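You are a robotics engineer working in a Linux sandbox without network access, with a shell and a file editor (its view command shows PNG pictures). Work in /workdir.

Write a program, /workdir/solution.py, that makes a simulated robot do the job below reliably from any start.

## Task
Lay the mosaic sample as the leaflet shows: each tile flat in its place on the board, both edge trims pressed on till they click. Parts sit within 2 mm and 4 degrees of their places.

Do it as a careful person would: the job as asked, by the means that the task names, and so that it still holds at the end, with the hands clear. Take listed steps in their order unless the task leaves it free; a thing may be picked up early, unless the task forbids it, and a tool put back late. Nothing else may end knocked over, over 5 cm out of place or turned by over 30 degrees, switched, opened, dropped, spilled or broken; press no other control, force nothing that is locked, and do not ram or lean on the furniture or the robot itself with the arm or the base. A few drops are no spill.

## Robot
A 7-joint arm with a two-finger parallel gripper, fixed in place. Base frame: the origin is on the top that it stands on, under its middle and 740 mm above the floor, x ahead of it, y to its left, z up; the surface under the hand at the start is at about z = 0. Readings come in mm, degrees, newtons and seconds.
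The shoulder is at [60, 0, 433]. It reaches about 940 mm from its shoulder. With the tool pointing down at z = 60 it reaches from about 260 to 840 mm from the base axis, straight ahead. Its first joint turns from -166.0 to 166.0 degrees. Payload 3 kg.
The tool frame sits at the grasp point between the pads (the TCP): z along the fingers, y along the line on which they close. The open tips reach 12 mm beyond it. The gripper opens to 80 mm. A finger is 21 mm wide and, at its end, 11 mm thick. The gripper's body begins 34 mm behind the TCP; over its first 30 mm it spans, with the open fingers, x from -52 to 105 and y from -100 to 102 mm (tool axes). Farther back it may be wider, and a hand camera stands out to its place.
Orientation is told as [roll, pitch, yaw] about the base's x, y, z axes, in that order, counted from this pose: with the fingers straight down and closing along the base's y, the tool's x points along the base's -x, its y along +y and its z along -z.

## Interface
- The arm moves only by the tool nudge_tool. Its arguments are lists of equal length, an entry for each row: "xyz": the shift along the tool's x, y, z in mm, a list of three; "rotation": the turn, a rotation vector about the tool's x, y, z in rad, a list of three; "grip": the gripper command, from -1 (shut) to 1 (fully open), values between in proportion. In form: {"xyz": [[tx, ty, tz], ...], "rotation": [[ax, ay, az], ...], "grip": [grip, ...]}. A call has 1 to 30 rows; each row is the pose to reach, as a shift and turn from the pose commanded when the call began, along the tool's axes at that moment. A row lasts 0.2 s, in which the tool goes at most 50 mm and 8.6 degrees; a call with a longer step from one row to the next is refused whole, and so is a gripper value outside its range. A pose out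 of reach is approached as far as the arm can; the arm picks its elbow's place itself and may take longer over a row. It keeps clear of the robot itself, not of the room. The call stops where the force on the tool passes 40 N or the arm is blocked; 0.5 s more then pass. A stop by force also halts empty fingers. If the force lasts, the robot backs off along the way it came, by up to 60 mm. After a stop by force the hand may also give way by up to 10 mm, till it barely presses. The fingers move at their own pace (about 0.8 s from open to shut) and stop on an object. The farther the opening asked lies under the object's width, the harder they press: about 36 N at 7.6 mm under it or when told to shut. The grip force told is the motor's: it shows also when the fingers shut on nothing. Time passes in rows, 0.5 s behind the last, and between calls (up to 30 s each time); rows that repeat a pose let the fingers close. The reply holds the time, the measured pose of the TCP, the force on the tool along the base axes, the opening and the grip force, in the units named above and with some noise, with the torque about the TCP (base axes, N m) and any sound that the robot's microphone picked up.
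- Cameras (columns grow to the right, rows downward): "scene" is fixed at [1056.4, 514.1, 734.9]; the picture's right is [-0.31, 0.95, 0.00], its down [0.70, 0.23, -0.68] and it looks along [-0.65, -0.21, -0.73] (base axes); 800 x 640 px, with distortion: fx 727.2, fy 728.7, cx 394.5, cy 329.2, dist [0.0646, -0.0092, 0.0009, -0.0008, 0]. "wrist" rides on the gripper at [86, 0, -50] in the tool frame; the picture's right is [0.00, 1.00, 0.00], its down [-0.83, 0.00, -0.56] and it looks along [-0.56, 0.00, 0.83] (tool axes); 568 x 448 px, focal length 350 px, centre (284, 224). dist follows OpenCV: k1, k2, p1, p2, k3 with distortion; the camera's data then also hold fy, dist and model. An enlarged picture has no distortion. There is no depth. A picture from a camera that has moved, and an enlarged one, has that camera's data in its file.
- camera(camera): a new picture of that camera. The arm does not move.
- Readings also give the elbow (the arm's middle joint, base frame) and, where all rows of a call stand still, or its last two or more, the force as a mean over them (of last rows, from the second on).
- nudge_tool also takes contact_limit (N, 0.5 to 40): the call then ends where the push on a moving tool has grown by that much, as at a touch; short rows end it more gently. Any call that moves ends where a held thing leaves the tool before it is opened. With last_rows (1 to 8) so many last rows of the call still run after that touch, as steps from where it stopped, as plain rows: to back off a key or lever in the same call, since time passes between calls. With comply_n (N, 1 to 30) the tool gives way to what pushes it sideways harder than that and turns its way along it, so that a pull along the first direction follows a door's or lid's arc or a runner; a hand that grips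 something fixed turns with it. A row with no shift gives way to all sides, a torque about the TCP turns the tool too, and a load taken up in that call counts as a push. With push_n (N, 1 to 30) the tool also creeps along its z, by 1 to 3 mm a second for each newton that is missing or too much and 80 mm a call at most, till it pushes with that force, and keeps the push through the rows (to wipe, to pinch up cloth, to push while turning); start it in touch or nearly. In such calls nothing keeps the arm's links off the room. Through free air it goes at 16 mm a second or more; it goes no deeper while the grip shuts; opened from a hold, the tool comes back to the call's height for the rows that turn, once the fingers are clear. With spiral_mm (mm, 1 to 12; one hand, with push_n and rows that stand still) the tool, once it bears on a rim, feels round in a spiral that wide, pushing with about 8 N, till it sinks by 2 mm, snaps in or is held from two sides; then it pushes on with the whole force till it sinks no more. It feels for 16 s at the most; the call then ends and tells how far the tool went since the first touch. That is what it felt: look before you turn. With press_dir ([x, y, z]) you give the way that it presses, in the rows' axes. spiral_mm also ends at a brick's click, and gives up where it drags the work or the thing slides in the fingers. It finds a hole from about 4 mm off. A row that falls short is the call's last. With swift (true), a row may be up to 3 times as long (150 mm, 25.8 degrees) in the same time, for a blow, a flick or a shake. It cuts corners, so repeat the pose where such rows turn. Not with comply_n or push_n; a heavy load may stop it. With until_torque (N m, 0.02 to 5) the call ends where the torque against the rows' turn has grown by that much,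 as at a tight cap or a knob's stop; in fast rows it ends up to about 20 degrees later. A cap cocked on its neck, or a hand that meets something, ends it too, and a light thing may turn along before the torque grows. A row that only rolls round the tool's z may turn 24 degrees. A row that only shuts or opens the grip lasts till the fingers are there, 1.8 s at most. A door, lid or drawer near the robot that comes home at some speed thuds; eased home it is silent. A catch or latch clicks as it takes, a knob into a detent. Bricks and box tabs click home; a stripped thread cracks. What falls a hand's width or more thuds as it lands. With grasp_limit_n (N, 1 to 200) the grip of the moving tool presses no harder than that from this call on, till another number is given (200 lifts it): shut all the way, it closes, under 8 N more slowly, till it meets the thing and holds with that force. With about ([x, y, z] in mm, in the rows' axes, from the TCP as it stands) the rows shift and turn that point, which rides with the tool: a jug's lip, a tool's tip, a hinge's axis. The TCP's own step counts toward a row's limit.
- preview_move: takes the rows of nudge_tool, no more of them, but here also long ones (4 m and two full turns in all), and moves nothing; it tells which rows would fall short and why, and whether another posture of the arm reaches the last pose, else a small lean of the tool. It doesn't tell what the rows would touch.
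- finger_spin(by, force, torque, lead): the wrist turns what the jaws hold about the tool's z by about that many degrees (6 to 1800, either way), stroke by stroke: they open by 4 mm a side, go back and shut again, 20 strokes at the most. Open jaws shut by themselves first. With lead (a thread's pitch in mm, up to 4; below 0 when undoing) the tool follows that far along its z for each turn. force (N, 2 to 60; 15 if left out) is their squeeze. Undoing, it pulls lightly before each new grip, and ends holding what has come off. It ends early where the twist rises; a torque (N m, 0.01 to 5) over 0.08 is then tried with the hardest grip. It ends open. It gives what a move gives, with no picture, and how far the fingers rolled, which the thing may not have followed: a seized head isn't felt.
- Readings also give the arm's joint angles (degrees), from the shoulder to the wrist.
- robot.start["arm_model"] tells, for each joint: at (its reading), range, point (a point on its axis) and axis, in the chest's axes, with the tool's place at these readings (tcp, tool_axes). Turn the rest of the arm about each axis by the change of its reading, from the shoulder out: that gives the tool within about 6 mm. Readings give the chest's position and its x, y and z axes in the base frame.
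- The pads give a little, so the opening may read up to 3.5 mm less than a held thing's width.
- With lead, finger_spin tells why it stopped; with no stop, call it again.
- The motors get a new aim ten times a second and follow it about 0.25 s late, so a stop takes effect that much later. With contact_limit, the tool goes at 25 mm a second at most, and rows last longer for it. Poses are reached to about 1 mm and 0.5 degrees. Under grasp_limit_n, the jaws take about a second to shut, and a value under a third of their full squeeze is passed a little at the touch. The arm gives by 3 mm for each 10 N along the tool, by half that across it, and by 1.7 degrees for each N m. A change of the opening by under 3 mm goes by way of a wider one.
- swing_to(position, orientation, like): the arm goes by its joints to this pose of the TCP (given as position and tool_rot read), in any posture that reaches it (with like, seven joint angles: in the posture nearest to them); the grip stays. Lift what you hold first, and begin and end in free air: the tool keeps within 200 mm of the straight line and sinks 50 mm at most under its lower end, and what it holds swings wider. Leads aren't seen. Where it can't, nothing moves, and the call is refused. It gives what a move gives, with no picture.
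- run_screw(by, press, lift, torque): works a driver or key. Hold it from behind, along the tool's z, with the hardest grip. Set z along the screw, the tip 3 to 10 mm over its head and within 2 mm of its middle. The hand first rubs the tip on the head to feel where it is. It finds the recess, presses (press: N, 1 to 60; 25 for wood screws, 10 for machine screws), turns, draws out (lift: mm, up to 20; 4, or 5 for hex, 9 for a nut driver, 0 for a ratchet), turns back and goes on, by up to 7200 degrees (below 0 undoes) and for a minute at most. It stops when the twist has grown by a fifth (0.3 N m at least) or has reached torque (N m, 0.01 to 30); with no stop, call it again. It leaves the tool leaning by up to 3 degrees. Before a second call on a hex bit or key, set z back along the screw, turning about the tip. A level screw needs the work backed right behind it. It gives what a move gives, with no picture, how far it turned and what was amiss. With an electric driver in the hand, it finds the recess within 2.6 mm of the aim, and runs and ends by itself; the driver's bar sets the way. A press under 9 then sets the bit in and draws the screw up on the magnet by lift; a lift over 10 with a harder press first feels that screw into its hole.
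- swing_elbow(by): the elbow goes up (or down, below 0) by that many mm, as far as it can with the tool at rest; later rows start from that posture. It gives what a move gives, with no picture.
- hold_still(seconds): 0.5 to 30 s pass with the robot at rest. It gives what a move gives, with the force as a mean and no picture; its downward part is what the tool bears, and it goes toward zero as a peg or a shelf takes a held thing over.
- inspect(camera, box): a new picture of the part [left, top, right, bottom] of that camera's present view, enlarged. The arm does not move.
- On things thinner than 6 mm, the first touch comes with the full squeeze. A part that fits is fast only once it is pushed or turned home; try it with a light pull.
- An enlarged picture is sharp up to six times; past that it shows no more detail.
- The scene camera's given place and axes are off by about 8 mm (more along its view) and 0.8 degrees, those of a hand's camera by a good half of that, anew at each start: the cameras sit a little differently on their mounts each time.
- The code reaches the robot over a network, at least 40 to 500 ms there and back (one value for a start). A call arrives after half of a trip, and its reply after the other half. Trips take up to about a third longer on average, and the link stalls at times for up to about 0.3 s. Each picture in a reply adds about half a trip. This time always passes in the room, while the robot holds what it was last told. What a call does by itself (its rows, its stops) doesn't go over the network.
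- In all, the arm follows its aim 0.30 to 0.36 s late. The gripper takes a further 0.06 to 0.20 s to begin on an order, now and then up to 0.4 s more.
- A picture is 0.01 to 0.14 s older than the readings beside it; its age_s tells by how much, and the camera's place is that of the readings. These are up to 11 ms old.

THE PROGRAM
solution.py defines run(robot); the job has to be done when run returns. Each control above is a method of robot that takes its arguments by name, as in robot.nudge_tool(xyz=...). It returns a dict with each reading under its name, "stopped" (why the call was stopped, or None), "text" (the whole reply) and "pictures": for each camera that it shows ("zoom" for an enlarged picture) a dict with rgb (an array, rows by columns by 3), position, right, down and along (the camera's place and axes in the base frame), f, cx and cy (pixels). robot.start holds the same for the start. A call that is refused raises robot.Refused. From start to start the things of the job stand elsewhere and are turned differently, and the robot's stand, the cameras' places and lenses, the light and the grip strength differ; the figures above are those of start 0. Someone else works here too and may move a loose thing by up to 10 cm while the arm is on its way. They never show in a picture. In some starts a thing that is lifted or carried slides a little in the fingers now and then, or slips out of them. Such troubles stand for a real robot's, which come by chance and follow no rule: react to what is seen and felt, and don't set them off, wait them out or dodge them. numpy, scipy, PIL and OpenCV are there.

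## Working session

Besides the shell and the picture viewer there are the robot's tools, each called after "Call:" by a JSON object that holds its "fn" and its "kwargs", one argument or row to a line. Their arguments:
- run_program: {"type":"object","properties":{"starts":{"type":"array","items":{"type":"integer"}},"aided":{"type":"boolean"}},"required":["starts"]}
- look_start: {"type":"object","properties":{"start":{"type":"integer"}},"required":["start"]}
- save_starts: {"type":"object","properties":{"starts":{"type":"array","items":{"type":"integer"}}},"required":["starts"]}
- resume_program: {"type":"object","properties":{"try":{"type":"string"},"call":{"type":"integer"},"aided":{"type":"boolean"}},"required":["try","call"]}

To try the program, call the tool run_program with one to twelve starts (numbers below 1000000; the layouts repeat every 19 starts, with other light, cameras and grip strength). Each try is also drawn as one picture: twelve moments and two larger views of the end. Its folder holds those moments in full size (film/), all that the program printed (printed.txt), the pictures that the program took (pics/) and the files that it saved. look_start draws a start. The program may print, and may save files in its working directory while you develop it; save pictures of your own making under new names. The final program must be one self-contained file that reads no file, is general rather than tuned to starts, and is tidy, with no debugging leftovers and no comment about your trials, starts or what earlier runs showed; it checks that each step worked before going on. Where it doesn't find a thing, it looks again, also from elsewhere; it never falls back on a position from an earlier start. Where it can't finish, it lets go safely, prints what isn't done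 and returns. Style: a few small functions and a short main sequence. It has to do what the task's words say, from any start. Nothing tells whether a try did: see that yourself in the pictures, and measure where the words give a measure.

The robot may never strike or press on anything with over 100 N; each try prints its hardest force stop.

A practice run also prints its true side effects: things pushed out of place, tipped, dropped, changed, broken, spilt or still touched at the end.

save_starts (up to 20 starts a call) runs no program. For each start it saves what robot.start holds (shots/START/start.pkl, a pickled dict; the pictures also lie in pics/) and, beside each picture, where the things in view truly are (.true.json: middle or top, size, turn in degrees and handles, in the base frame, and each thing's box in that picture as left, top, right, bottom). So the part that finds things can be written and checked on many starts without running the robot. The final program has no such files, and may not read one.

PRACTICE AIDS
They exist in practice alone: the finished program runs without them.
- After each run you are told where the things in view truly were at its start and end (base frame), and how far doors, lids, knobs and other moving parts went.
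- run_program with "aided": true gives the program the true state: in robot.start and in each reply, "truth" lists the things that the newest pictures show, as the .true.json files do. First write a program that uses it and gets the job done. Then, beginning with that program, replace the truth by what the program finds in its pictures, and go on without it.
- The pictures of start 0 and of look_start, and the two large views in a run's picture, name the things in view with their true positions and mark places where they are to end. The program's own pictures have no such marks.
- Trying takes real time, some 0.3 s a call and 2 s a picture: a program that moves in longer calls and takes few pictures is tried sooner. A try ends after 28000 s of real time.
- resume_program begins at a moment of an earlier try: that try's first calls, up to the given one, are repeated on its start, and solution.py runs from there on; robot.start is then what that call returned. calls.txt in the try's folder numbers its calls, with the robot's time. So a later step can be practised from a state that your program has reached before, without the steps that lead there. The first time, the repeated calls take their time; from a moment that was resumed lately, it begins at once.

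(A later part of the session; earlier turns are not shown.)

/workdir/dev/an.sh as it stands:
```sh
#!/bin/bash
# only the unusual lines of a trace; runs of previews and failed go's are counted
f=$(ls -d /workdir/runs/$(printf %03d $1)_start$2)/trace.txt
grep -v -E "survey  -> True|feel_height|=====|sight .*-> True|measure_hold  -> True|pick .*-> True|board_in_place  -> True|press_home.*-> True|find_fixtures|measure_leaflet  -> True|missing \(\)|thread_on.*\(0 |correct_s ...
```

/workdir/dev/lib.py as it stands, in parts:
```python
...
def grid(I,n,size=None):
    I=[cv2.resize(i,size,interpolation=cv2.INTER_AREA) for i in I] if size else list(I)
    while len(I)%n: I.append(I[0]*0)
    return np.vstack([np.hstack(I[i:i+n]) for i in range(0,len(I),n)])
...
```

Call:
{"fn": "run_program", "kwargs": {
  "starts": [77,78,79,80,84,85,86,88,89,91,93,94],
  "aided": true
}}

```text
start 77: the program ran to its end; ended at 1341 s after 745 calls; force stops 0; side effects: none; picture: runs/035_start77/film.png
truly, at the start (base frame, mm): sample board middle [403.0, -250.0, 11.0], turned -3.0 degrees; large mosaic tile middle [675.0, -310.0, 5.0], turned 93.0 degrees; long mosaic tile middle [199.0, -307.0, 5.0], turned -165.0 degrees; small mosaic tile middle [307.0, -356.0, 5.0], turned -42.0 degrees; long mosaic tile middle [237.0, -228.0, 5.0], turned -42.0 degrees; long mosaic tile middle [574.0, -259.0, 5.0], turned 38.0 degrees; large mosaic tile middle [149.0, -196.0, 5.0], turned -69.0 degrees; long mosaic tile middle [275.0, -45.0, 5.0], turned -44.0 degrees; small mosaic tile middle [342.0, -5.0, 5.0], turned 147.0 degrees; small mosaic tile middle [764.0, -241.0, 5.0], turned 140.0 degrees; long mosaic tile middle [755.0, -145.0, 5.0], turned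 -19.0 degrees; edge trim middle [451.0, -78.0, 6.0], turned 5.0 degrees; edge trim middle [624.0, -87.0, 6.0], turned 105.0 degrees; leaflet middle [463.0, 166.0, 133.0], turned 8.0 degrees
truly, at the end (base frame, mm): sample board middle [403.0, -250.0, 11.0], turned -3.0 degrees; large mosaic tile middle [351.0, -235.0, 21.0], turned 177.0 degrees; long mosaic tile middle [349.0, -274.0, 21.0], turned -3.0 degrees; small mosaic tile middle [390.0, -224.0, 21.0], turned -3.0 degrees; long mosaic tile middle [389.0, -262.0, 21.0], turned -93.0 degrees; long mosaic tile middle [429.0, -225.0, 21.0], turned -3.0 degrees; large mosaic tile middle [428.0, -265.0, 21.0], turned 177.0 degrees; long mosaic tile middle [467.0, -241.0, 21.0], turned 87.0 degrees; small mosaic tile middle [466.0, -279.0, 21.0], turned 87.0 degrees; small mosaic tile middle [494.0, -229.0, 21.0], turned 87.0 degrees; long mosaic tile middle [492.0, -267.0, 21.0], turned -92.0 degrees; edge trim middle [413.0, -299.0, 22.0], turned -3.0 degrees; edge trim middle [417.0, -203.0, 22.0], turned -3.0 degrees; leaflet middle [463.0, 166.0, 133.0], turned 8.0 degrees
All tiles and both trims are laid.
calls 745 pics 80 real 1577 cpu 92

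start 78: the program ran to its end; ended at 1010 s after 696 calls; force stops 0; side effects: none; picture: runs/035_start78/film.png
truly, at the start (base frame, mm): sample board middle [563.0, -194.0, 11.0], turned 3.0 degrees; large mosaic tile middle [846.0, -112.0, 5.0], turned 118.0 degrees; long mosaic tile middle [532.0, 31.0, 5.0], turned -21.0 degrees; small mosaic tile middle [704.0, -290.0, 5.0], turned -2.0 degrees; long mosaic tile middle [413.0, -247.0, 5.0], turned 85.0 degrees; long mosaic tile middle [808.0, -258.0, 5.0], turned 90.0 degrees; large mosaic tile middle [351.0, -115.0, 5.0], turned 15.0 degrees; long mosaic tile middle [289.0, -150.0, 5.0], turned 84.0 degrees; small mosaic tile middle [339.0, -264.0, 5.0], turned -44.0 degrees; small mosaic tile middle [640.0, -79.0, 5.0], turned -18.0 degrees; long mosaic tile middle [665.0, -7.0, 5.0], turned -58.0 degrees; edge trim middle [746.0, -150.0, 6.0], turned 76.0 degrees; edge trim middle [421.0, -36.0, 6.0], turned -15.0 degrees
truly, at the end (base frame, mm): sample board middle [563.0, -194.0, 11.0], turned 3.0 degrees; large mosaic tile middle [509.0, -185.0, 21.0], turned 93.0 degrees; long mosaic tile middle [512.0, -224.0, 21.0], turned -177.0 degrees; small mosaic tile middle [548.0, -169.0, 21.0], turned 93.0 degrees; long mosaic tile middle [550.0, -208.0, 21.0], turned 92.0 degrees; long mosaic tile middle [587.0, -167.0, 21.0], turned 3.0 degrees; large mosaic tile middle [589.0, -206.0, 21.0], turned 3.0 degrees; long mosaic tile middle [627.0, -178.0, 21.0], turned 93.0 degrees; small mosaic tile middle [629.0, -217.0, 21.0], turned -177.0 degrees; small mosaic tile middle [652.0, -164.0, 21.0], turned -88.0 degrees; long mosaic tile middle [654.0, -203.0, 21.0],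 turned -87.0 degrees; edge trim middle [578.0, -242.0, 22.0], turned 3.0 degrees; edge trim middle [572.0, -146.0, 22.0], turned 3.0 degrees; leaflet middle [495.0, 196.0, 133.0], turned 6.0 degrees
All tiles and both trims are laid.
calls 696 pics 78 real 1425 cpu 91

start 79: the program did not end by itself; ended at 606 s after 428 calls; force stops 0; side effects: none; picture: runs/035_start79/film.png
truly, at the start (base frame, mm): sample board middle [476.0, 285.0, 11.0], turned 45.0 degrees; large mosaic tile middle [474.0, 528.0, 5.0], turned -2.0 degrees; long mosaic tile middle [389.0, 102.0, 5.0], turned -72.0 degrees; small mosaic tile middle [691.0, 468.0, 5.0], turned 25.0 degrees; long mosaic tile middle [246.0, 86.0, 5.0], turned -175.0 degrees; long mosaic tile middle [555.0, 463.0, 5.0], turned 109.0 degrees; large mosaic tile middle [331.0, 184.0, 5.0], turned 45.0 degrees; long mosaic tile middle [305.0, 14.0, 5.0], turned -172.0 degrees; small mosaic tile middle [196.0, 336.0, 5.0], turned 58.0 degrees; small mosaic tile middle [675.0, 519.0, 5.0], turned 108.0 degrees; long mosaic tile middle [596.0, 246.0, 5.0], turned 180.0 degrees; edge trim middle [381.0, 345.0, 6.0], turned 31.0 degrees; edge trim middle [346.0, 447.0, 6.0], turned 41.0 degrees; leaflet middle [231.0, 581.0, 133.0], turned 47.0 degrees
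truly, at the end (base frame, mm): sample board middle [476.0, 285.0, 11.0], turned 45.0 degrees; large mosaic tile middle [429.0, 257.0, 21.0], turned 45.0 degrees; long mosaic tile middle [457.0, 230.0, 21.0], turned 45.0 degrees; small mosaic tile middle [448.0, 294.0, 21.0], turned 45.0 degrees; long mosaic tile middle [475.0, 266.0, 21.0], turned 135.0 degrees; long mosaic tile middle [475.0, 321.0, 21.0], turned 45.0 degrees; large mosaic tile middle [502.0, 294.0, 21.0], turned -135.0 degrees; long mosaic tile middle [512.0, 339.0, 21.0], turned -45.0 degrees; small mosaic tile middle [540.0, 312.0, 21.0], turned -45.0 degrees; small mosaic tile middle [675.0, 519.0, 5.0], turned 108.0 degrees; long mosaic tile middle [549.0, 340.0, 21.0], turned 135.0 degrees; edge trim middle [381.0, 345.0, 6.0], turned 31.0 degrees; edge trim middle [346.0, 447.0, 6.0], turned 41.0 degrees; leaflet middle [231.0, 581.0, 133.0], turned 47.0 degrees

start 80: the program ran to its end; ended at 2155 s after 1363 calls; force stops 0; side effects: none; picture: runs/035_start80/film.png
truly, at the start (base frame, mm): sample board middle [518.0, -291.0, 11.0], turned -101.0 degrees; large mosaic tile middle [786.0, -361.0, 5.0], turned -7.0 degrees; long mosaic tile middle [104.0, -240.0, 5.0], turned 106.0 degrees; small mosaic tile middle [639.0, -165.0, 5.0], turned 90.0 degrees; long mosaic tile middle [301.0, -377.0, 5.0], turned 19.0 degrees; long mosaic tile middle [702.0, -239.0, 5.0], turned 29.0 degrees; large mosaic tile middle [350.0, -250.0, 5.0], turned -117.0 degrees; long mosaic tile middle [228.0, -215.0, 5.0], turned 4.0 degrees; small mosaic tile middle [175.0, -170.0, 5.0], turned 125.0 degrees; small mosaic tile middle [702.0, -178.0, 5.0], turned -33.0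 degrees; long mosaic tile middle [778.0, -194.0, 5.0], turned 152.0 degrees; edge trim middle [630.0, -97.0, 6.0], turned -158.0 degrees; edge trim middle [430.0, -102.0, 6.0], turned -28.0 degrees
truly, at the end (base frame, mm): sample board middle [518.0, -291.0, 11.0], turned -101.0 degrees; large mosaic tile middle [875.0, -382.0, 5.0], turned -9.0 degrees; long mosaic tile middle [503.0, -235.0, 21.0], turned 79.0 degrees; small mosaic tile middle [547.0, -283.0, 21.0], turned 79.0 degrees; long mosaic tile middle [508.0, -276.0, 21.0], turned -11.0 degrees; long mosaic tile middle [539.0, -321.0, 21.0], turned -101.0 degrees; large mosaic tile middle [501.0, -314.0, 21.0], turned 169.0 degrees; long mosaic tile middle [519.0, -357.0, 21.0], turned 169.0 degrees; small mosaic tile middle [481.0, -350.0, 21.0], turned -101.0 degrees; small mosaic tile middle [527.0, -385.0, 21.0], turned -101.0 degrees; long mosaic tile middle [489.0, -378.0, 21.0], turned 169.0 degrees; edge trim middle [563.0, -312.0, 22.0], turned 79.0 degrees; edge trim middle [469.0, -294.0, 22.0], turned -101.0 degrees; leaflet middle [462.0, 83.0, 133.0], turned -2.0 degrees
TROUBLE the blue large tile could not be laid
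TROUBLE the blue large tile could not be laid
TROUBLE the blue large tile could not be laid
Not laid: blue large tile
calls 1363 pics 174 real 2236 cpu 322

start 84: the simulator could not run this start; take another

start 85: the program ran to its end; ended at 1381 s after 725 calls; force stops 0; side effects: none; picture: runs/035_start85/film.png
truly, at the start (base frame, mm): sample board middle [466.0, 287.0, 11.0], turned 43.0 degrees; large mosaic tile middle [540.0, 451.0, 5.0], turned -100.0 degrees; long mosaic tile middle [487.0, 149.0, 5.0], turned 58.0 degrees; small mosaic tile middle [695.0, 524.0, 5.0], turned 29.0 degrees; long mosaic tile middle [341.0, 136.0, 5.0], turned 77.0 degrees; long mosaic tile middle [637.0, 431.0, 5.0], turned -48.0 degrees; large mosaic tile middle [270.0, 186.0, 5.0], turned 136.0 degrees; long mosaic tile middle [350.0, 44.0, 5.0], turned 129.0 degrees; small mosaic tile middle [259.0, 258.0, 5.0], turned -56.0 degrees; small mosaic tile middle [701.0, 431.0, 5.0], turned -37.0 degrees; long mosaic tile middle [496.0, 614.0, 5.0], turned 15.0 degrees; edge trim middle [398.0, 365.0, 6.0], turned 48.0 degrees; edge trim middle [352.0, 407.0, 6.0], turned 30.0 degrees; leaflet middle [150.0, 464.0, 133.0], turned 53.0 degrees
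truly, at the end (base frame, mm): sample board middle [466.0, 287.0, 11.0], turned 43.0 degrees; large mosaic tile middle [419.0, 261.0, 21.0], turned 43.0 degrees; long mosaic tile middle [445.0, 232.0, 21.0], turned -137.0 degrees; small mosaic tile middle [438.0, 297.0, 21.0], turned 42.0 degrees; long mosaic tile middle [465.0, 268.0, 21.0], turned -47.0 degrees; long mosaic tile middle [467.0, 324.0, 21.0], turned -138.0 degrees; large mosaic tile middle [493.0, 295.0, 21.0], turned 43.0 degrees; long mosaic tile middle [504.0, 340.0, 21.0], turned 133.0 degrees; small mosaic tile middle [531.0, 312.0, 21.0], turned -47.0 degrees; small mosaic tile middle [515.0, 367.0, 21.0], turned -137.0 degrees; long mosaic tile middle [541.0, 339.0, 21.0], turned -47.0 degrees; edge trim middle [442.0, 331.0, 22.0], turned 43.0 degrees; edge trim middle [508.0, 260.0, 22.0], turned 43.0 degrees; leaflet middle [150.0, 464.0, 133.0], turned 53.0 degrees
All tiles and both trims are laid.
calls 725 pics 78 real 1601 cpu 88

start 86: the program ran to its end; ended at 1300 s after 829 calls; force stops 0; side effects: none; picture: runs/035_start86/film.png
truly, at the start (base frame, mm): sample board middle [405.0, 427.0, 11.0], turned 45.0 degrees; large mosaic tile middle [322.0, 539.0, 5.0], turned -45.0 degrees; long mosaic tile middle [237.0, 449.0, 5.0], turned -145.0 degrees; small mosaic tile middle [264.0, 569.0, 5.0], turned 85.0 degrees; long mosaic tile middle [195.0, 238.0, 5.0], turned 71.0 degrees; long mosaic tile middle [582.0, 621.0, 5.0], turned 65.0 degrees; large mosaic tile middle [128.0, 447.0, 5.0], turned -124.0 degrees; long mosaic tile middle [276.0, 287.0, 5.0], turned 95.0 degrees; small mosaic tile middle [365.0, 240.0, 5.0], turned -144.0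 degrees; small mosaic tile middle [495.0, 651.0, 5.0], turned -104.0 degrees; long mosaic tile middle [626.0, 553.0, 5.0], turned -153.0 degrees; edge trim middle [535.0, 523.0, 6.0], turned 142.0 degrees; edge trim middle [376.0, 663.0, 6.0], turned 69.0 degrees; leaflet middle [211.0, 750.0, 133.0], turned 42.0 degrees
truly, at the end (base frame, mm): sample board middle [405.0, 427.0, 11.0], turned 45.0 degrees; large mosaic tile middle [359.0, 398.0, 21.0], turned -45.0 degrees; long mosaic tile middle [386.0, 371.0, 21.0], turned 45.0 degrees; small mosaic tile middle [377.0, 435.0, 21.0], turned 45.0 degrees; long mosaic tile middle [404.0, 408.0, 21.0], turned -45.0 degrees; long mosaic tile middle [405.0, 463.0, 21.0], turned -135.0 degrees; large mosaic tile middle [432.0, 435.0, 21.0], turned 135.0 degrees; long mosaic tile middle [441.0, 481.0, 21.0], turned 135.0 degrees; small mosaic tile middle [469.0, 454.0, 21.0], turned -135.0 degrees; small mosaic tile middle [450.0, 509.0, 21.0], turned 45.0 degrees; long mosaic tile middle [478.0, 481.0, 21.0], turned 136.0 degrees; edge trim middle [447.0, 401.0, 22.0], turned 45.0 degrees; edge trim middle [380.0, 469.0, 22.0], turned 45.0 degrees; leaflet middle [211.0, 750.0, 133.0], turned 42.0 degrees
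All tiles and both trims are laid.
calls 829 pics 88 real 1594 cpu 98

start 88: the program ran to its end; ended at 1209 s after 689 calls; force stops 0; side effects: none; picture: runs/035_start88/film.png
truly, at the start (base frame, mm): sample board middle [453.0, -279.0, 11.0], turned -10.0 degrees; large mosaic tile middle [636.0, -260.0, 5.0], turned 30.0 degrees; long mosaic tile middle [270.0, -285.0, 5.0], turned -174.0 degrees; small mosaic tile middle [484.0, -73.0, 5.0], turned 98.0 degrees; long mosaic tile middle [90.0, -328.0, 5.0], turned 175.0 degrees; long mosaic tile middle [684.0, -355.0, 5.0], turned -14.0 degrees; large mosaic tile middle [428.0, -90.0, 5.0], turned -95.0 degrees; long mosaic tile middle [250.0, -189.0, 5.0], turned 128.0 degrees; small mosaic tile middle [252.0, -386.0, 5.0], turned 136.0 degrees; small mosaic tile middle [562.0, -393.0, 5.0], turned 108.0 degrees; long mosaic tile middle [838.0, -300.0, 5.0], turned 125.0 degrees; edge trim middle [440.0, -168.0, 6.0], turned 3.0 degrees; edge trim middle [660.0, -113.0, 6.0], turned 5.0 degrees; leaflet middle [504.0, 77.0, 133.0], turned 5.0 degrees
truly, at the end (base frame, mm): sample board middle [453.0, -279.0, 11.0], turned -10.0 degrees; large mosaic tile middle [404.0, -256.0, 21.0], turned 80.0 degrees; long mosaic tile middle [396.0, -295.0, 21.0], turned 170.0 degrees; small mosaic tile middle [444.0, -251.0, 21.0], turned 80.0 degrees; long mosaic tile middle [437.0, -289.0, 21.0], turned 80.0 degrees; long mosaic tile middle [483.0, -258.0, 21.0], turned -10.0 degrees; large mosaic tile middle [476.0, -296.0, 21.0], turned 170.0 degrees; long mosaic tile middle [519.0, -278.0, 21.0], turned 80.0 degrees; small mosaic tile middle [512.0, -316.0, 21.0],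 turned 170.0 degrees; small mosaic tile middle [546.0, -269.0, 21.0], turned -10.0 degrees; long mosaic tile middle [540.0, -307.0, 21.0], turned 80.0 degrees; edge trim middle [456.0, -328.0, 22.0], turned -10.0 degrees; edge trim middle [474.0, -234.0, 22.0], turned -10.0 degrees; leaflet middle [504.0, 77.0, 133.0], turned 5.0 degrees
All tiles and both trims are laid.
calls 689 pics 76 real 1512 cpu 93

start 89: the program ran to its end; ended at 1347 s after 834 calls; force stops 0; side effects: none; picture: runs/035_start89/film.png
truly, at the start (base frame, mm): sample board middle [367.0, 313.0, 11.0], turned -1.0 degrees; large mosaic tile middle [159.0, 302.0, 5.0], turned 134.0 degrees; long mosaic tile middle [749.0, 358.0, 5.0], turned 81.0 degrees; small mosaic tile middle [75.0, 356.0, 5.0], turned 12.0 degrees; long mosaic tile middle [552.0, 320.0, 5.0], turned 13.0 degrees; long mosaic tile middle [53.0, 276.0, 5.0], turned -74.0 degrees; large mosaic tile middle [730.0, 231.0, 5.0], turned 167.0 degrees; long mosaic tile middle [553.0, 246.0, 5.0], turned 156.0 degrees; small mosaic tile middle [575.0, 103.0, 5.0], turned -93.0 degrees; small mosaic tile middle [209.0, 376.0, 5.0], turned -81.0 degrees; long mosaic tile middle [260.0, 204.0, 5.0], turned 42.0 degrees; edge trim middle [430.0, 178.0, 6.0], turned -9.0 degrees; edge trim middle [381.0, 103.0, 6.0], turned 175.0 degrees; leaflet middle [390.0, -44.0, 133.0], turned 176.0 degrees
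truly, at the end (base frame, mm): sample board middle [367.0, 313.0, 11.0], turned -1.0 degrees; large mosaic tile middle [314.0, 328.0, 21.0], turned 89.0 degrees; long mosaic tile middle [314.0, 289.0, 21.0], turned 179.0 degrees; small mosaic tile middle [353.0, 340.0, 21.0], turned -1.0 degrees; long mosaic tile middle [353.0, 301.0, 21.0], turned -91.0 degrees; long mosaic tile middle [393.0, 338.0, 21.0], turned -1.0 degrees; large mosaic tile middle [392.0, 300.0, 21.0], turned 89.0 degrees; long mosaic tile middle [431.0, 325.0, 21.0], turned -91.0 degrees; small mosaic tile middle [431.0, 285.0, 21.0], turned -1.0 degrees; small mosaic tile middle [458.0, 337.0, 21.0], turned -91.0 degrees; long mosaic tile middle [456.0, 298.0, 21.0], turned -91.0 degrees; edge trim middle [378.0, 265.0, 22.0], turned -1.0 degrees; edge trim middle [380.0, 361.0, 22.0], turned 179.0 degrees; leaflet middle [390.0, -44.0, 133.0], turned 176.0 degrees
All tiles and both trims are laid.
calls 834 pics 95 real 1621 cpu 104

start 91: the program ran to its end; ended at 1041 s after 691 calls; force stops 0; side effects: none; picture: runs/035_start91/film.png
truly, at the start (base frame, mm): sample board middle [449.0, 294.0, 11.0], turned -177.0 degrees; large mosaic tile middle [205.0, 276.0, 5.0], turned 51.0 degrees; long mosaic tile middle [663.0, 382.0, 5.0], turned -129.0 degrees; small mosaic tile middle [279.0, 86.0, 5.0], turned 22.0 degrees; long mosaic tile middle [607.0, 248.0, 5.0], turned 103.0 degrees; long mosaic tile middle [233.0, 154.0, 5.0], turned -140.0 degrees; large mosaic tile middle [711.0, 197.0, 5.0], turned -163.0 degrees; long mosaic tile middle [375.0, 127.0, 5.0], turned -132.0 degrees; small mosaic tile middle [606.0, 326.0, 5.0], turned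 168.0 degrees; small mosaic tile middle [56.0, 382.0, 5.0], turned -13.0 degrees; long mosaic tile middle [559.0, 175.0, 5.0], turned -125.0 degrees; edge trim middle [222.0, 397.0, 6.0], turned -178.0 degrees; edge trim middle [456.0, 51.0, 6.0], turned 176.0 degrees
truly, at the end (base frame, mm): sample board middle [449.0, 294.0, 11.0], turned -177.0 degrees; large mosaic tile middle [503.0, 284.0, 21.0], turned -177.0 degrees; long mosaic tile middle [501.0, 323.0, 21.0], turned -177.0 degrees; small mosaic tile middle [464.0, 269.0, 21.0], turned 93.0 degrees; long mosaic tile middle [462.0, 308.0, 21.0], turned -87.0 degrees; long mosaic tile middle [425.0, 267.0, 21.0], turned -177.0 degrees; large mosaic tile middle [423.0, 306.0, 21.0], turned -87.0 degrees; long mosaic tile middle [386.0, 278.0, 21.0], turned -87.0 degrees; small mosaic tile middle [383.0, 316.0, 21.0], turned -177.0 degrees; small mosaic tile middle [360.0, 263.0, 21.0], turned 93.0 degrees; long mosaic tile middle [358.0, 302.0, 21.0], turned -87.0 degrees; edge trim middle [439.0, 245.0, 22.0], turned -177.0 degrees; edge trim middle [434.0, 341.0, 22.0], turned -177.0 degrees; leaflet middle [389.0, -89.0, 133.0], turned -178.0 degrees
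All tiles and both trims are laid.
calls 691 pics 76 real 1461 cpu 84

start 93: the simulator could not run this start; take another

start 94: the program did not end by itself; ended at 737 s after 417 calls; force stops 0; side effects: none; picture: runs/035_start94/film.png
truly, at the start (base frame, mm): sample board middle [438.0, -35.0, 11.0], turned 0.0 degrees; large mosaic tile middle [644.0, -90.0, 5.0], turned -85.0 degrees; long mosaic tile middle [253.0, -137.0, 5.0], turned 137.0 degrees; small mosaic tile middle [754.0, 137.0, 5.0], turned -41.0 degrees; long mosaic tile middle [275.0, -28.0, 5.0], turned -45.0 degrees; long mosaic tile middle [499.0, -149.0, 5.0], turned 116.0 degrees; large mosaic tile middle [360.0, 139.0, 5.0], turned 10.0 degrees; long mosaic tile middle [204.0, 23.0, 5.0], turned -61.0 degrees; small mosaic tile middle [157.0, -47.0, 5.0], turned 38.0 degrees; small mosaic tile middle [742.0, 83.0, 5.0], turned -58.0 degrees; long mosaic tile middle [850.0, 62.0, 5.0], turned -13.0 degrees; edge trim middle [529.0, 69.0, 6.0], turned -3.0 degrees; edge trim middle [507.0, 164.0, 6.0], turned -3.0 degrees
truly, at the end (base frame, mm): sample board middle [465.0, -49.0, 11.0], turned 0.0 degrees; large mosaic tile middle [412.0, -37.0, 21.0], turned -90.0 degrees; long mosaic tile middle [412.0, -75.0, 21.0], turned -179.0 degrees; small mosaic tile middle [450.0, -24.0, 21.0], turned 0.0 degrees; long mosaic tile middle [451.0, -62.0, 21.0], turned -90.0 degrees; long mosaic tile middle [490.0, -23.0, 21.0], turned -179.0 degrees; large mosaic tile middle [490.0, -62.0, 21.0], turned -90.0 degrees; long mosaic tile middle [204.0, 23.0, 5.0], turned -61.0 degrees; small mosaic tile middle [157.0, -47.0, 5.0], turned 38.0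 degrees; small mosaic tile middle [742.0, 83.0, 5.0], turned -58.0 degrees; long mosaic tile middle [850.0, 62.0, 5.0], turned -13.0 degrees; edge trim middle [529.0, 69.0, 6.0], turned -3.0 degrees; edge trim middle [507.0, 164.0, 6.0], turned -3.0 degrees; leaflet middle [428.0, 359.0, 133.0], turned 10.0 degrees
```

```bash
cd /workdir/dev; free -m; for s in 79 94 84 93; do echo == $s; ls ../runs/035_start$s; tail -5 ../runs/035_start$s/printed.txt; tail -4 ../runs/035_start$s/trace.txt | cut -c1-160; tail -3 ../runs/035_start$s/calls.txt | cut -c1-200; done 2>&1; dmesg 2>/dev/null | tail -5
```

```text
               total        used        free      shared  buff/cache   available
Mem:            3987         413        3479          13         354        3574
Swap:              0           0           0
== 79
calls.txt
film
film.png
pics
printed.txt
solution.py
trace.txt
 396   563 sight  blue long tile -> True (0.97 True [-0.25 -0.6   0.5 ] [595.5 246.4  10.   -0.5   0.    0. ]) 
 404   575  measure_hold  -> True (-0.40 0.50) 
 405   577 pick  blue long tile G[595.5 246.4  15.5 179.5   0. ] o37 -> True  
 408   579   board_in_place  -> True ([0.2  0.06 0.02] [0.08 0.11 0.11] 1.00) 
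426 603.4 s nudge_tool
427 604.8 s nudge_tool
428 606.0 s nudge_tool
== 94
calls.txt
film
film.png
pics
printed.txt
solution.py
trace.txt
 400   704  noted 1 missing (blue small tile)
 404   713  noted 5 missing ()
 405   713  noted 5 missing ()
 414   731 sight  blue small tile -> False  
415 732.4 s preview_move
416 736.2 s nudge_tool
417 736.6 s inspect
== 84
pics
printed.txt
solution.py
trace.txt
 518   815 ===== 7 black long tile [234.2 216.4  10.  117.    0.    0. ]
 525   830 sight  black long tile -> True (0.99 True [-1.3  -0.44 -0.5 ] [233.7 216.9  10.  116.5   0.    0. ]) 
 540   868 pick  black long tile G[233.7 216.9  14.5 196.5   0. ] o66.2494879839376 -> False  
 545   880 set_down  -> None  
tail: cannot open '../runs/035_start84/calls.txt' for reading: No such file or directory
== 93
pics
printed.txt
solution.py
trace.txt
 561   843 find_dropped  gold edge trim -> None  
 567   860 pick  gold edge trim G[ 480.7 -296.3   40.2    3.9    0. ] o28.0 -> False  
 570   864  STOP set_down the force on the tool changed by as much (662.10 -256.00 18.00) (-0.10 0.30 -0.30) 13.70
 572   872 set_down  -> None  
tail: cannot open '../runs/035_start93/calls.txt' for reading: No such file or directory
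```

```bash
cd /workdir/dev; ./an.sh 35 80 150 | head -40
```

```text
 29 34 measure_board 1 -> True ([-0.28 0.33 -0.65 1.62 -1.3 -4.01 0.1 -0.3 -0.25] 0.92 8 4) 
 39 51 noted 11 missing (gold edge trim)
 114 160 pick blue large tile G[ 785.3 -360.7 17.4 172.9 20. ] o63.00000000000001 -> False 
 124 176 shove blue large tile -> False 
 133 192 pick gold edge trim G[ 559.9 -125.1 18. 22. 0. ] o28 -> False 
 133 192 take_rake blue large tile -> True 
 133 192 rake blue large tile -> None 
 138 203 set_down -> None 
 141 206 shove blue large tile -> False 
 150 221 pick gold edge trim G[ 640.5 -305.2 18. 8.6 0. ] o28 -> False 
 150 221 take_rake blue large tile -> True 
 150 221 rake blue large tile -> None 
 155 230 set_down -> None 
 158 233 shove blue large tile -> False 
 167 248 pick gold edge trim G[ 640.7 -345.5 18. 5.5 0. ] o28 -> False 
 167 248 take_rake blue large tile -> True 
 167 248 rake blue large tile -> None 
 172 258 set_down -> None 
 175 261 shove blue large tile -> False 
 184 276 pick gold edge trim G[ 640.8 -385.3 18. 2.9 0. ] o28 -> False 
 184 276 take_rake blue large tile -> True 
 184 276 rake blue large tile -> None 
 189 286 set_down -> None 
 192 289 shove blue large tile -> False 
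 201 304 pick gold edge trim G[ 641. -345.5 18. 5.4 0. ] o28 -> False 
 201 304 take_rake blue large tile -> False 
 203 304 STOP sight/go the held thing left the tool (639.10 -344.50 58.00) (-0.30 0.70 -0.90) 0.00
   (0 previews, 0 body ; 1 go failed 203 305 go [ 773.96 -335.7 190. -24.55 0. ] -> False )
 206 308 shove blue large tile -> False 
 209 314 change_on_board gold edge trim -> [ 694. -357.9 28. 2. 0. 0. ] 0.26 
 215 322 fit_freely gold edge trim [ 694. -357.9 28. 2. 0. 0. ] -> [ 712.3 -349.6 25.4 -2.8 -12.2 5.9] (0.32 2) 
 215 322 find_dropped gold edge trim -> None 
 221 333 pick gold edge trim G[ 640.1 -345.5 16.7 -2.8 0. ] o28 -> False 
 221 333 take_rake blue large tile -> True 
 221 333 rake blue large tile -> None 
 226 342 set_down -> None 
 229 345 shove blue large tile -> False 
 238 360 pick gold edge trim G[ 641.8 -307.2 18. 0.3 0. ] o28 -> False 
 238 360 take_rake blue large tile -> True 
 238 360 rake blue large tile -> None 
```

```bash
cd /workdir/dev; ./an.sh 35 94 150 | tail -32; ls ../runs/035_start94/pics | tail -24 | tr '\n' ' '; ./an.sh 35 93 150 | tail -14;  ./an.sh 35 84 150 | head -20
```

```text
 30 46 measure_board 1 -> True ([ 0.7 -1.09 -0.16 0.86 2.15 -4.13 0.2 -0.18 0.27] 0.86 8 4) 
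   (5 previews, 5 body ; 1 go failed 297 491 go [203.86 -45.37 130. 180.7 0. ] -> False )
 333 567 sight blue small tile -> False 
 354 613 sight blue small tile -> False 
 357 618 noted 3 missing (blue small tile)
 380 667 sight blue small tile -> False 
 387 686 noted 2 missing (blue small tile)
 388 686 noted 4 missing (blue small tile)
 391 691 noted 4 missing (blue small tile)
 392 691 noted 5 missing (blue small tile)
 395 698 noted 4 missing (blue small tile)
 396 698 noted 4 missing (blue small tile)
 399 704 noted 4 missing (blue small tile)
 400 704 noted 1 missing (blue small tile)
 414 731 sight blue small tile -> False 
438_zoom.json 438_zoom.png 439_zoom.json 439_zoom.png 442_zoom.json 442_zoom.png 443_zoom.json 443_zoom.png 446_zoom.json 446_zoom.png 447_zoom.json 447_zoom.png 452_zoom.json 452_zoom.png 453_zoom.json 453_zoom.png 456_zoom.json 456_zoom.png 459_zoom.json 459_zoom.png 462_zoom.json 462_zoom.png 465_zoom.json 465_zoom.png  31 42 measure_board 1 -> True ([ 2.43 -0.73 1.04 -0.62 -1.85 3.76 -0.52 0.28 -0.04] 0.98 8 4) 
 40 55 noted 11 missing (black long tile)
 43 60 noted 10 missing (black long tile)
 44 60 noted 10 missing (black long tile)
 441 644 pick teal small tile G[ 846.5 -127.9 17.4 129.9 20. ] o37.0 -> False 
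 446 657 set_down -> None 
 514 758 STOP place/thread_on the force on the tool changed by as much (467.70 -295.60 39.80) (-0.60 -0.60 0.40) 13.60
 527 781 thread_on [ 467.91 -295.5 58. 3.7 0. ] -> None (-2.60 39.60) 
 544 814 press_home gold edge trim -> False (6.00 6.10 6.00) 
 547 817 change_on_board gold edge trim -> [ 485.2 -298.1 28. 4. 0. 0. ] 0.54 
 561 843 fit_freely gold edge trim [ 485.2 -298.1 28. 4. 0. 0. ] -> [ 480.7 -296.3 31.7 3.9 0. 4.7] (0.46 3) 
 561 843 find_dropped gold edge trim -> None 
 567 860 pick gold edge trim G[ 480.7 -296.3 40.2 3.9 0. ] o28.0 -> False 
 572 872 set_down -> None 
 34 45 measure_board 1 -> True ([ 2.35 -1.29 -1.07 -1.23 -1.74 5.6 0.67 -0.32 -0.13] 0.99 8 4) 
 43 60 noted 11 missing (black small tile)
 48 68 noted 10 missing (black small tile)
 49 68 noted 11 missing (black small tile)
 55 83 noted 5 missing (black small tile)
 56 83 noted 10 missing (black small tile)
   (5 previews, 5 body ; 1 go failed 87 143 go [183.57 155.63 41.81 166.58 -25. ] -> False )
 87 143 shove white long tile -> False 
 102 171 pick gold edge trim G[385.5 362.9 18. 215. 0. ] o28 -> False 
 102 171 take_rake white long tile -> True 
 110 189 rake white long tile -> None 
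 115 198 set_down -> None 
   (7 previews, 7 body ; 1 go failed 127 210 go [225.89 102.9 38.5 155. 0. ] -> False )
 135 226 pick white long tile G[225.9 102.9 16.4 145. -12. ] o63.00000000000001 -> False 
 140 236 set_down -> None 
 540 868 pick black long tile G[233.7 216.9 14.5 196.5 0. ] o66.2494879839376 -> False 
 545 880 set_down -> None 
```

```bash
cd /workdir/dev; for d in ../runs/03[35]_start*; do echo -n "${d##*/} "; grep -E "thread_on|press_home +gold|measure_hold|pick +gold" $d/trace.txt | sed -E 's/ +/ /g' | awk '/pick gold/{match($0,/G\[[^]]*\]/); printf "| hold %s ", h} /measure_hold/{h=$(NF-1)" "$NF} /STOP/{match($0,/\([-0-9. ]+\)/); split(substr($0,RSTART+1,RLENGTH-2),a," "); printf "S%s ",a[3]} /thread_on \[/{printf "T%s,%s ",$(NF-1),$NF} /press_home/{if($0~/False/) printf "FAIL "} END{print ""}'; done; python3 - <<'E'
import cv2,glob,numpy as np
from lib import grid
F=sorted(glob.glob('/workdir/runs/035_start94/pics/*_zoom.png'))
print([f.split('/')[-1][:3] for f in F[-48:]])
E
grep -n inspect ../runs/035_start94/calls.txt | awk '{printf "%s ",$1}' | sed 's/[0-9]*://g' | tail -c 220
```

```text
033_start57 | hold (0.57 0.46) T(0,38.70) | hold (0.23 0.45) T(0,38.50) 
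033_start62 | hold (0.99 0.41) T(0,39.00) | hold (0.33 0.43) T(0,38.60) 
033_start63 | hold (0.05 0.44) T(0,39.00) | hold (0.05 0.44) | hold (0.91 0.43) S40.60 S39.80 S40.60 S40.60 S39.80 T(0,39.80) 
033_start64 | hold (1.02 0.44) T(0,38.90) | hold (1.33 0.44) | hold (1.33 0.44) | hold (1.49 0.42) T(0,39.70) 
033_start65 | hold (0.25 0.44) T(0,39.00) | hold (0.74 0.38) T(0,38.40) 
033_start68 | hold (0.55 0.39) T(0,39.70) | hold (0.21 0.42) T(0,39.40) 
033_start71 | hold (1.09 0.39) T(0,38.90) | hold (1.52 0.47) S39.80 S39.80 T(1.30,38.60) 
033_start73 | hold (0.70 0.36) | hold (0.73 0.38) S41.20 S41.20 S41.20 S42.20 S42.00 S38.80 T(0,38.80) | hold (1.52 0.38) T(0,39.50) 
035_start77 | hold (0.86 0.41) T(0,38.80) | hold (1.05 0.45) T(0,38.40) 
035_start78 | hold (-0.10 0.46) T(0,38.90) | hold (0.37 0.45) T(0,38.60) 
035_start79 
035_start80 | hold (-0.03 0.58) | hold (-0.03 0.58) | hold (-0.03 0.58) | hold (-0.03 0.58) | hold (-0.03 0.58) | hold (-0.03 0.58) | hold (-0.03 0.58) | hold (-0.03 0.58) | hold (-0.03 0.58) | hold (-0.03 0.58) | hold (-0.03 0.58) | hold (-0.03 0.58) | hold (-0.03 0.58) | hold (0.43 0.43) T(0,39.40) | hold (0.98 0.46) T(0,39.50) 
035_start84 | hold  
035_start85 | hold (0.16 0.40) T(0,38.60) | hold (0.04 0.39) S39.40 T(0,39.40) 
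035_start86 | hold (1.47 0.35) T(0,39.30) | hold (0.37 0.34) T(0,39.10) 
035_start88 | hold (0.47 0.45) T(0,39.40) | hold (0.78 0.41) T38.70),[35.9] 
035_start89 | hold (0.13 0.36) T(0,39.00) | hold (-0.24 0.41) T(0,38.60) 
035_start91 | hold (-0.53 0.43) T(0,38.90) | hold (1.43 0.42) S39.20 T(0,39.20) 
035_start93 | hold 0.42) [33.1] S39.80 T(-2.60,39.60) FAIL | hold 0.42) [33.1] 
035_start94 
['162', '172', '176', '182', '201', '204', '216', '221', '235', '249', '252', '260', '264', '275', '289', '292', '300', '304', '313', '327', '345', '353', '365', '376', '388', '389', '393', '396', '399', '402', '403', '407', '415', '426', '434', '435', '438', '439', '442', '443', '446', '447', '452', '453', '456', '459', '462', '465']
61 73 90 93 106 110 115 128 135 144 148 153 170 173 184 188 201 214 217 224 228 238 251 254 261 265 274 287 304 311 322 333 344 345 348 351 354 357 358 362 369 380 387 388 391 392 395 396 399 400 404 405 408 411 414 417 
```

```bash
cd /workdir/dev; cat > pics.py <<'E'
import cv2,glob,sys,numpy as np
from lib import grid
d='/workdir/runs/%03d_start%s'%(int(sys.argv[1]),sys.argv[2])
F=sorted(glob.glob(d+'/pics/*_zoom.png'),key=lambda f:int(f.split('/')[-1].split('_')[0]))
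N=[int(l.split()[0]) for l in open(d+'/calls.txt') if 'inspect' in l]
I=[]
for n in map(int,sys.argv[3:]):
    im=cv2.resize(cv2.imread(F[N.index(n)]),(568,448)); cv2.putText(im,str(n),(5,20),0,.7,(255,255,0),2); I.append(im)
cv2.imwrite('../v/a.png',grid(I,3))
E
python3 pics.py 35 94 311 322 333 344 354 369; sed -n '/===== 6/,$p' ../runs/035_start94/trace.txt | cut -c1-140 | head -14
```

```text
 287   476 ===== 6 blue small tile [158.9 -45.9  10.   39.    0.    0. ]
 293   491   preview row 4, 5 (row 4: the arm would meet the robot's body; short by 6.0 mm and 0.0 degrees; no clear posture reache
 294   491   preview row 6, 7 (row 6: the arm would meet the robot's body; short by 6.0 mm and 0.0 degrees; no clear posture reache
 295   491   preview row 13, 14 (row 13: the arm would meet the robot's body; short by 6.0 mm and 0.0 degrees; no clear posture rea
 296   491   preview row 17, 18 (row 17: the arm would meet the robot's body; short by 4.0 mm and 0.0 degrees; no clear posture rea
 297   491   preview row 16, 17 (row 16: the arm would meet the robot's body; short by 3.0 mm and 0.0 degrees; no clear posture rea
 297   491  go  [203.86 -45.37 130.   180.7    0.  ] -> False  
 333   567 sight  blue small tile -> False  
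 344   595  noted 5 missing ()
 345   595  noted 5 missing ()
 354   613 sight  blue small tile -> False  
 357   618  noted 3 missing (blue small tile)
 358   618  noted 6 missing ()
 380   667 sight  blue small tile -> False  
```

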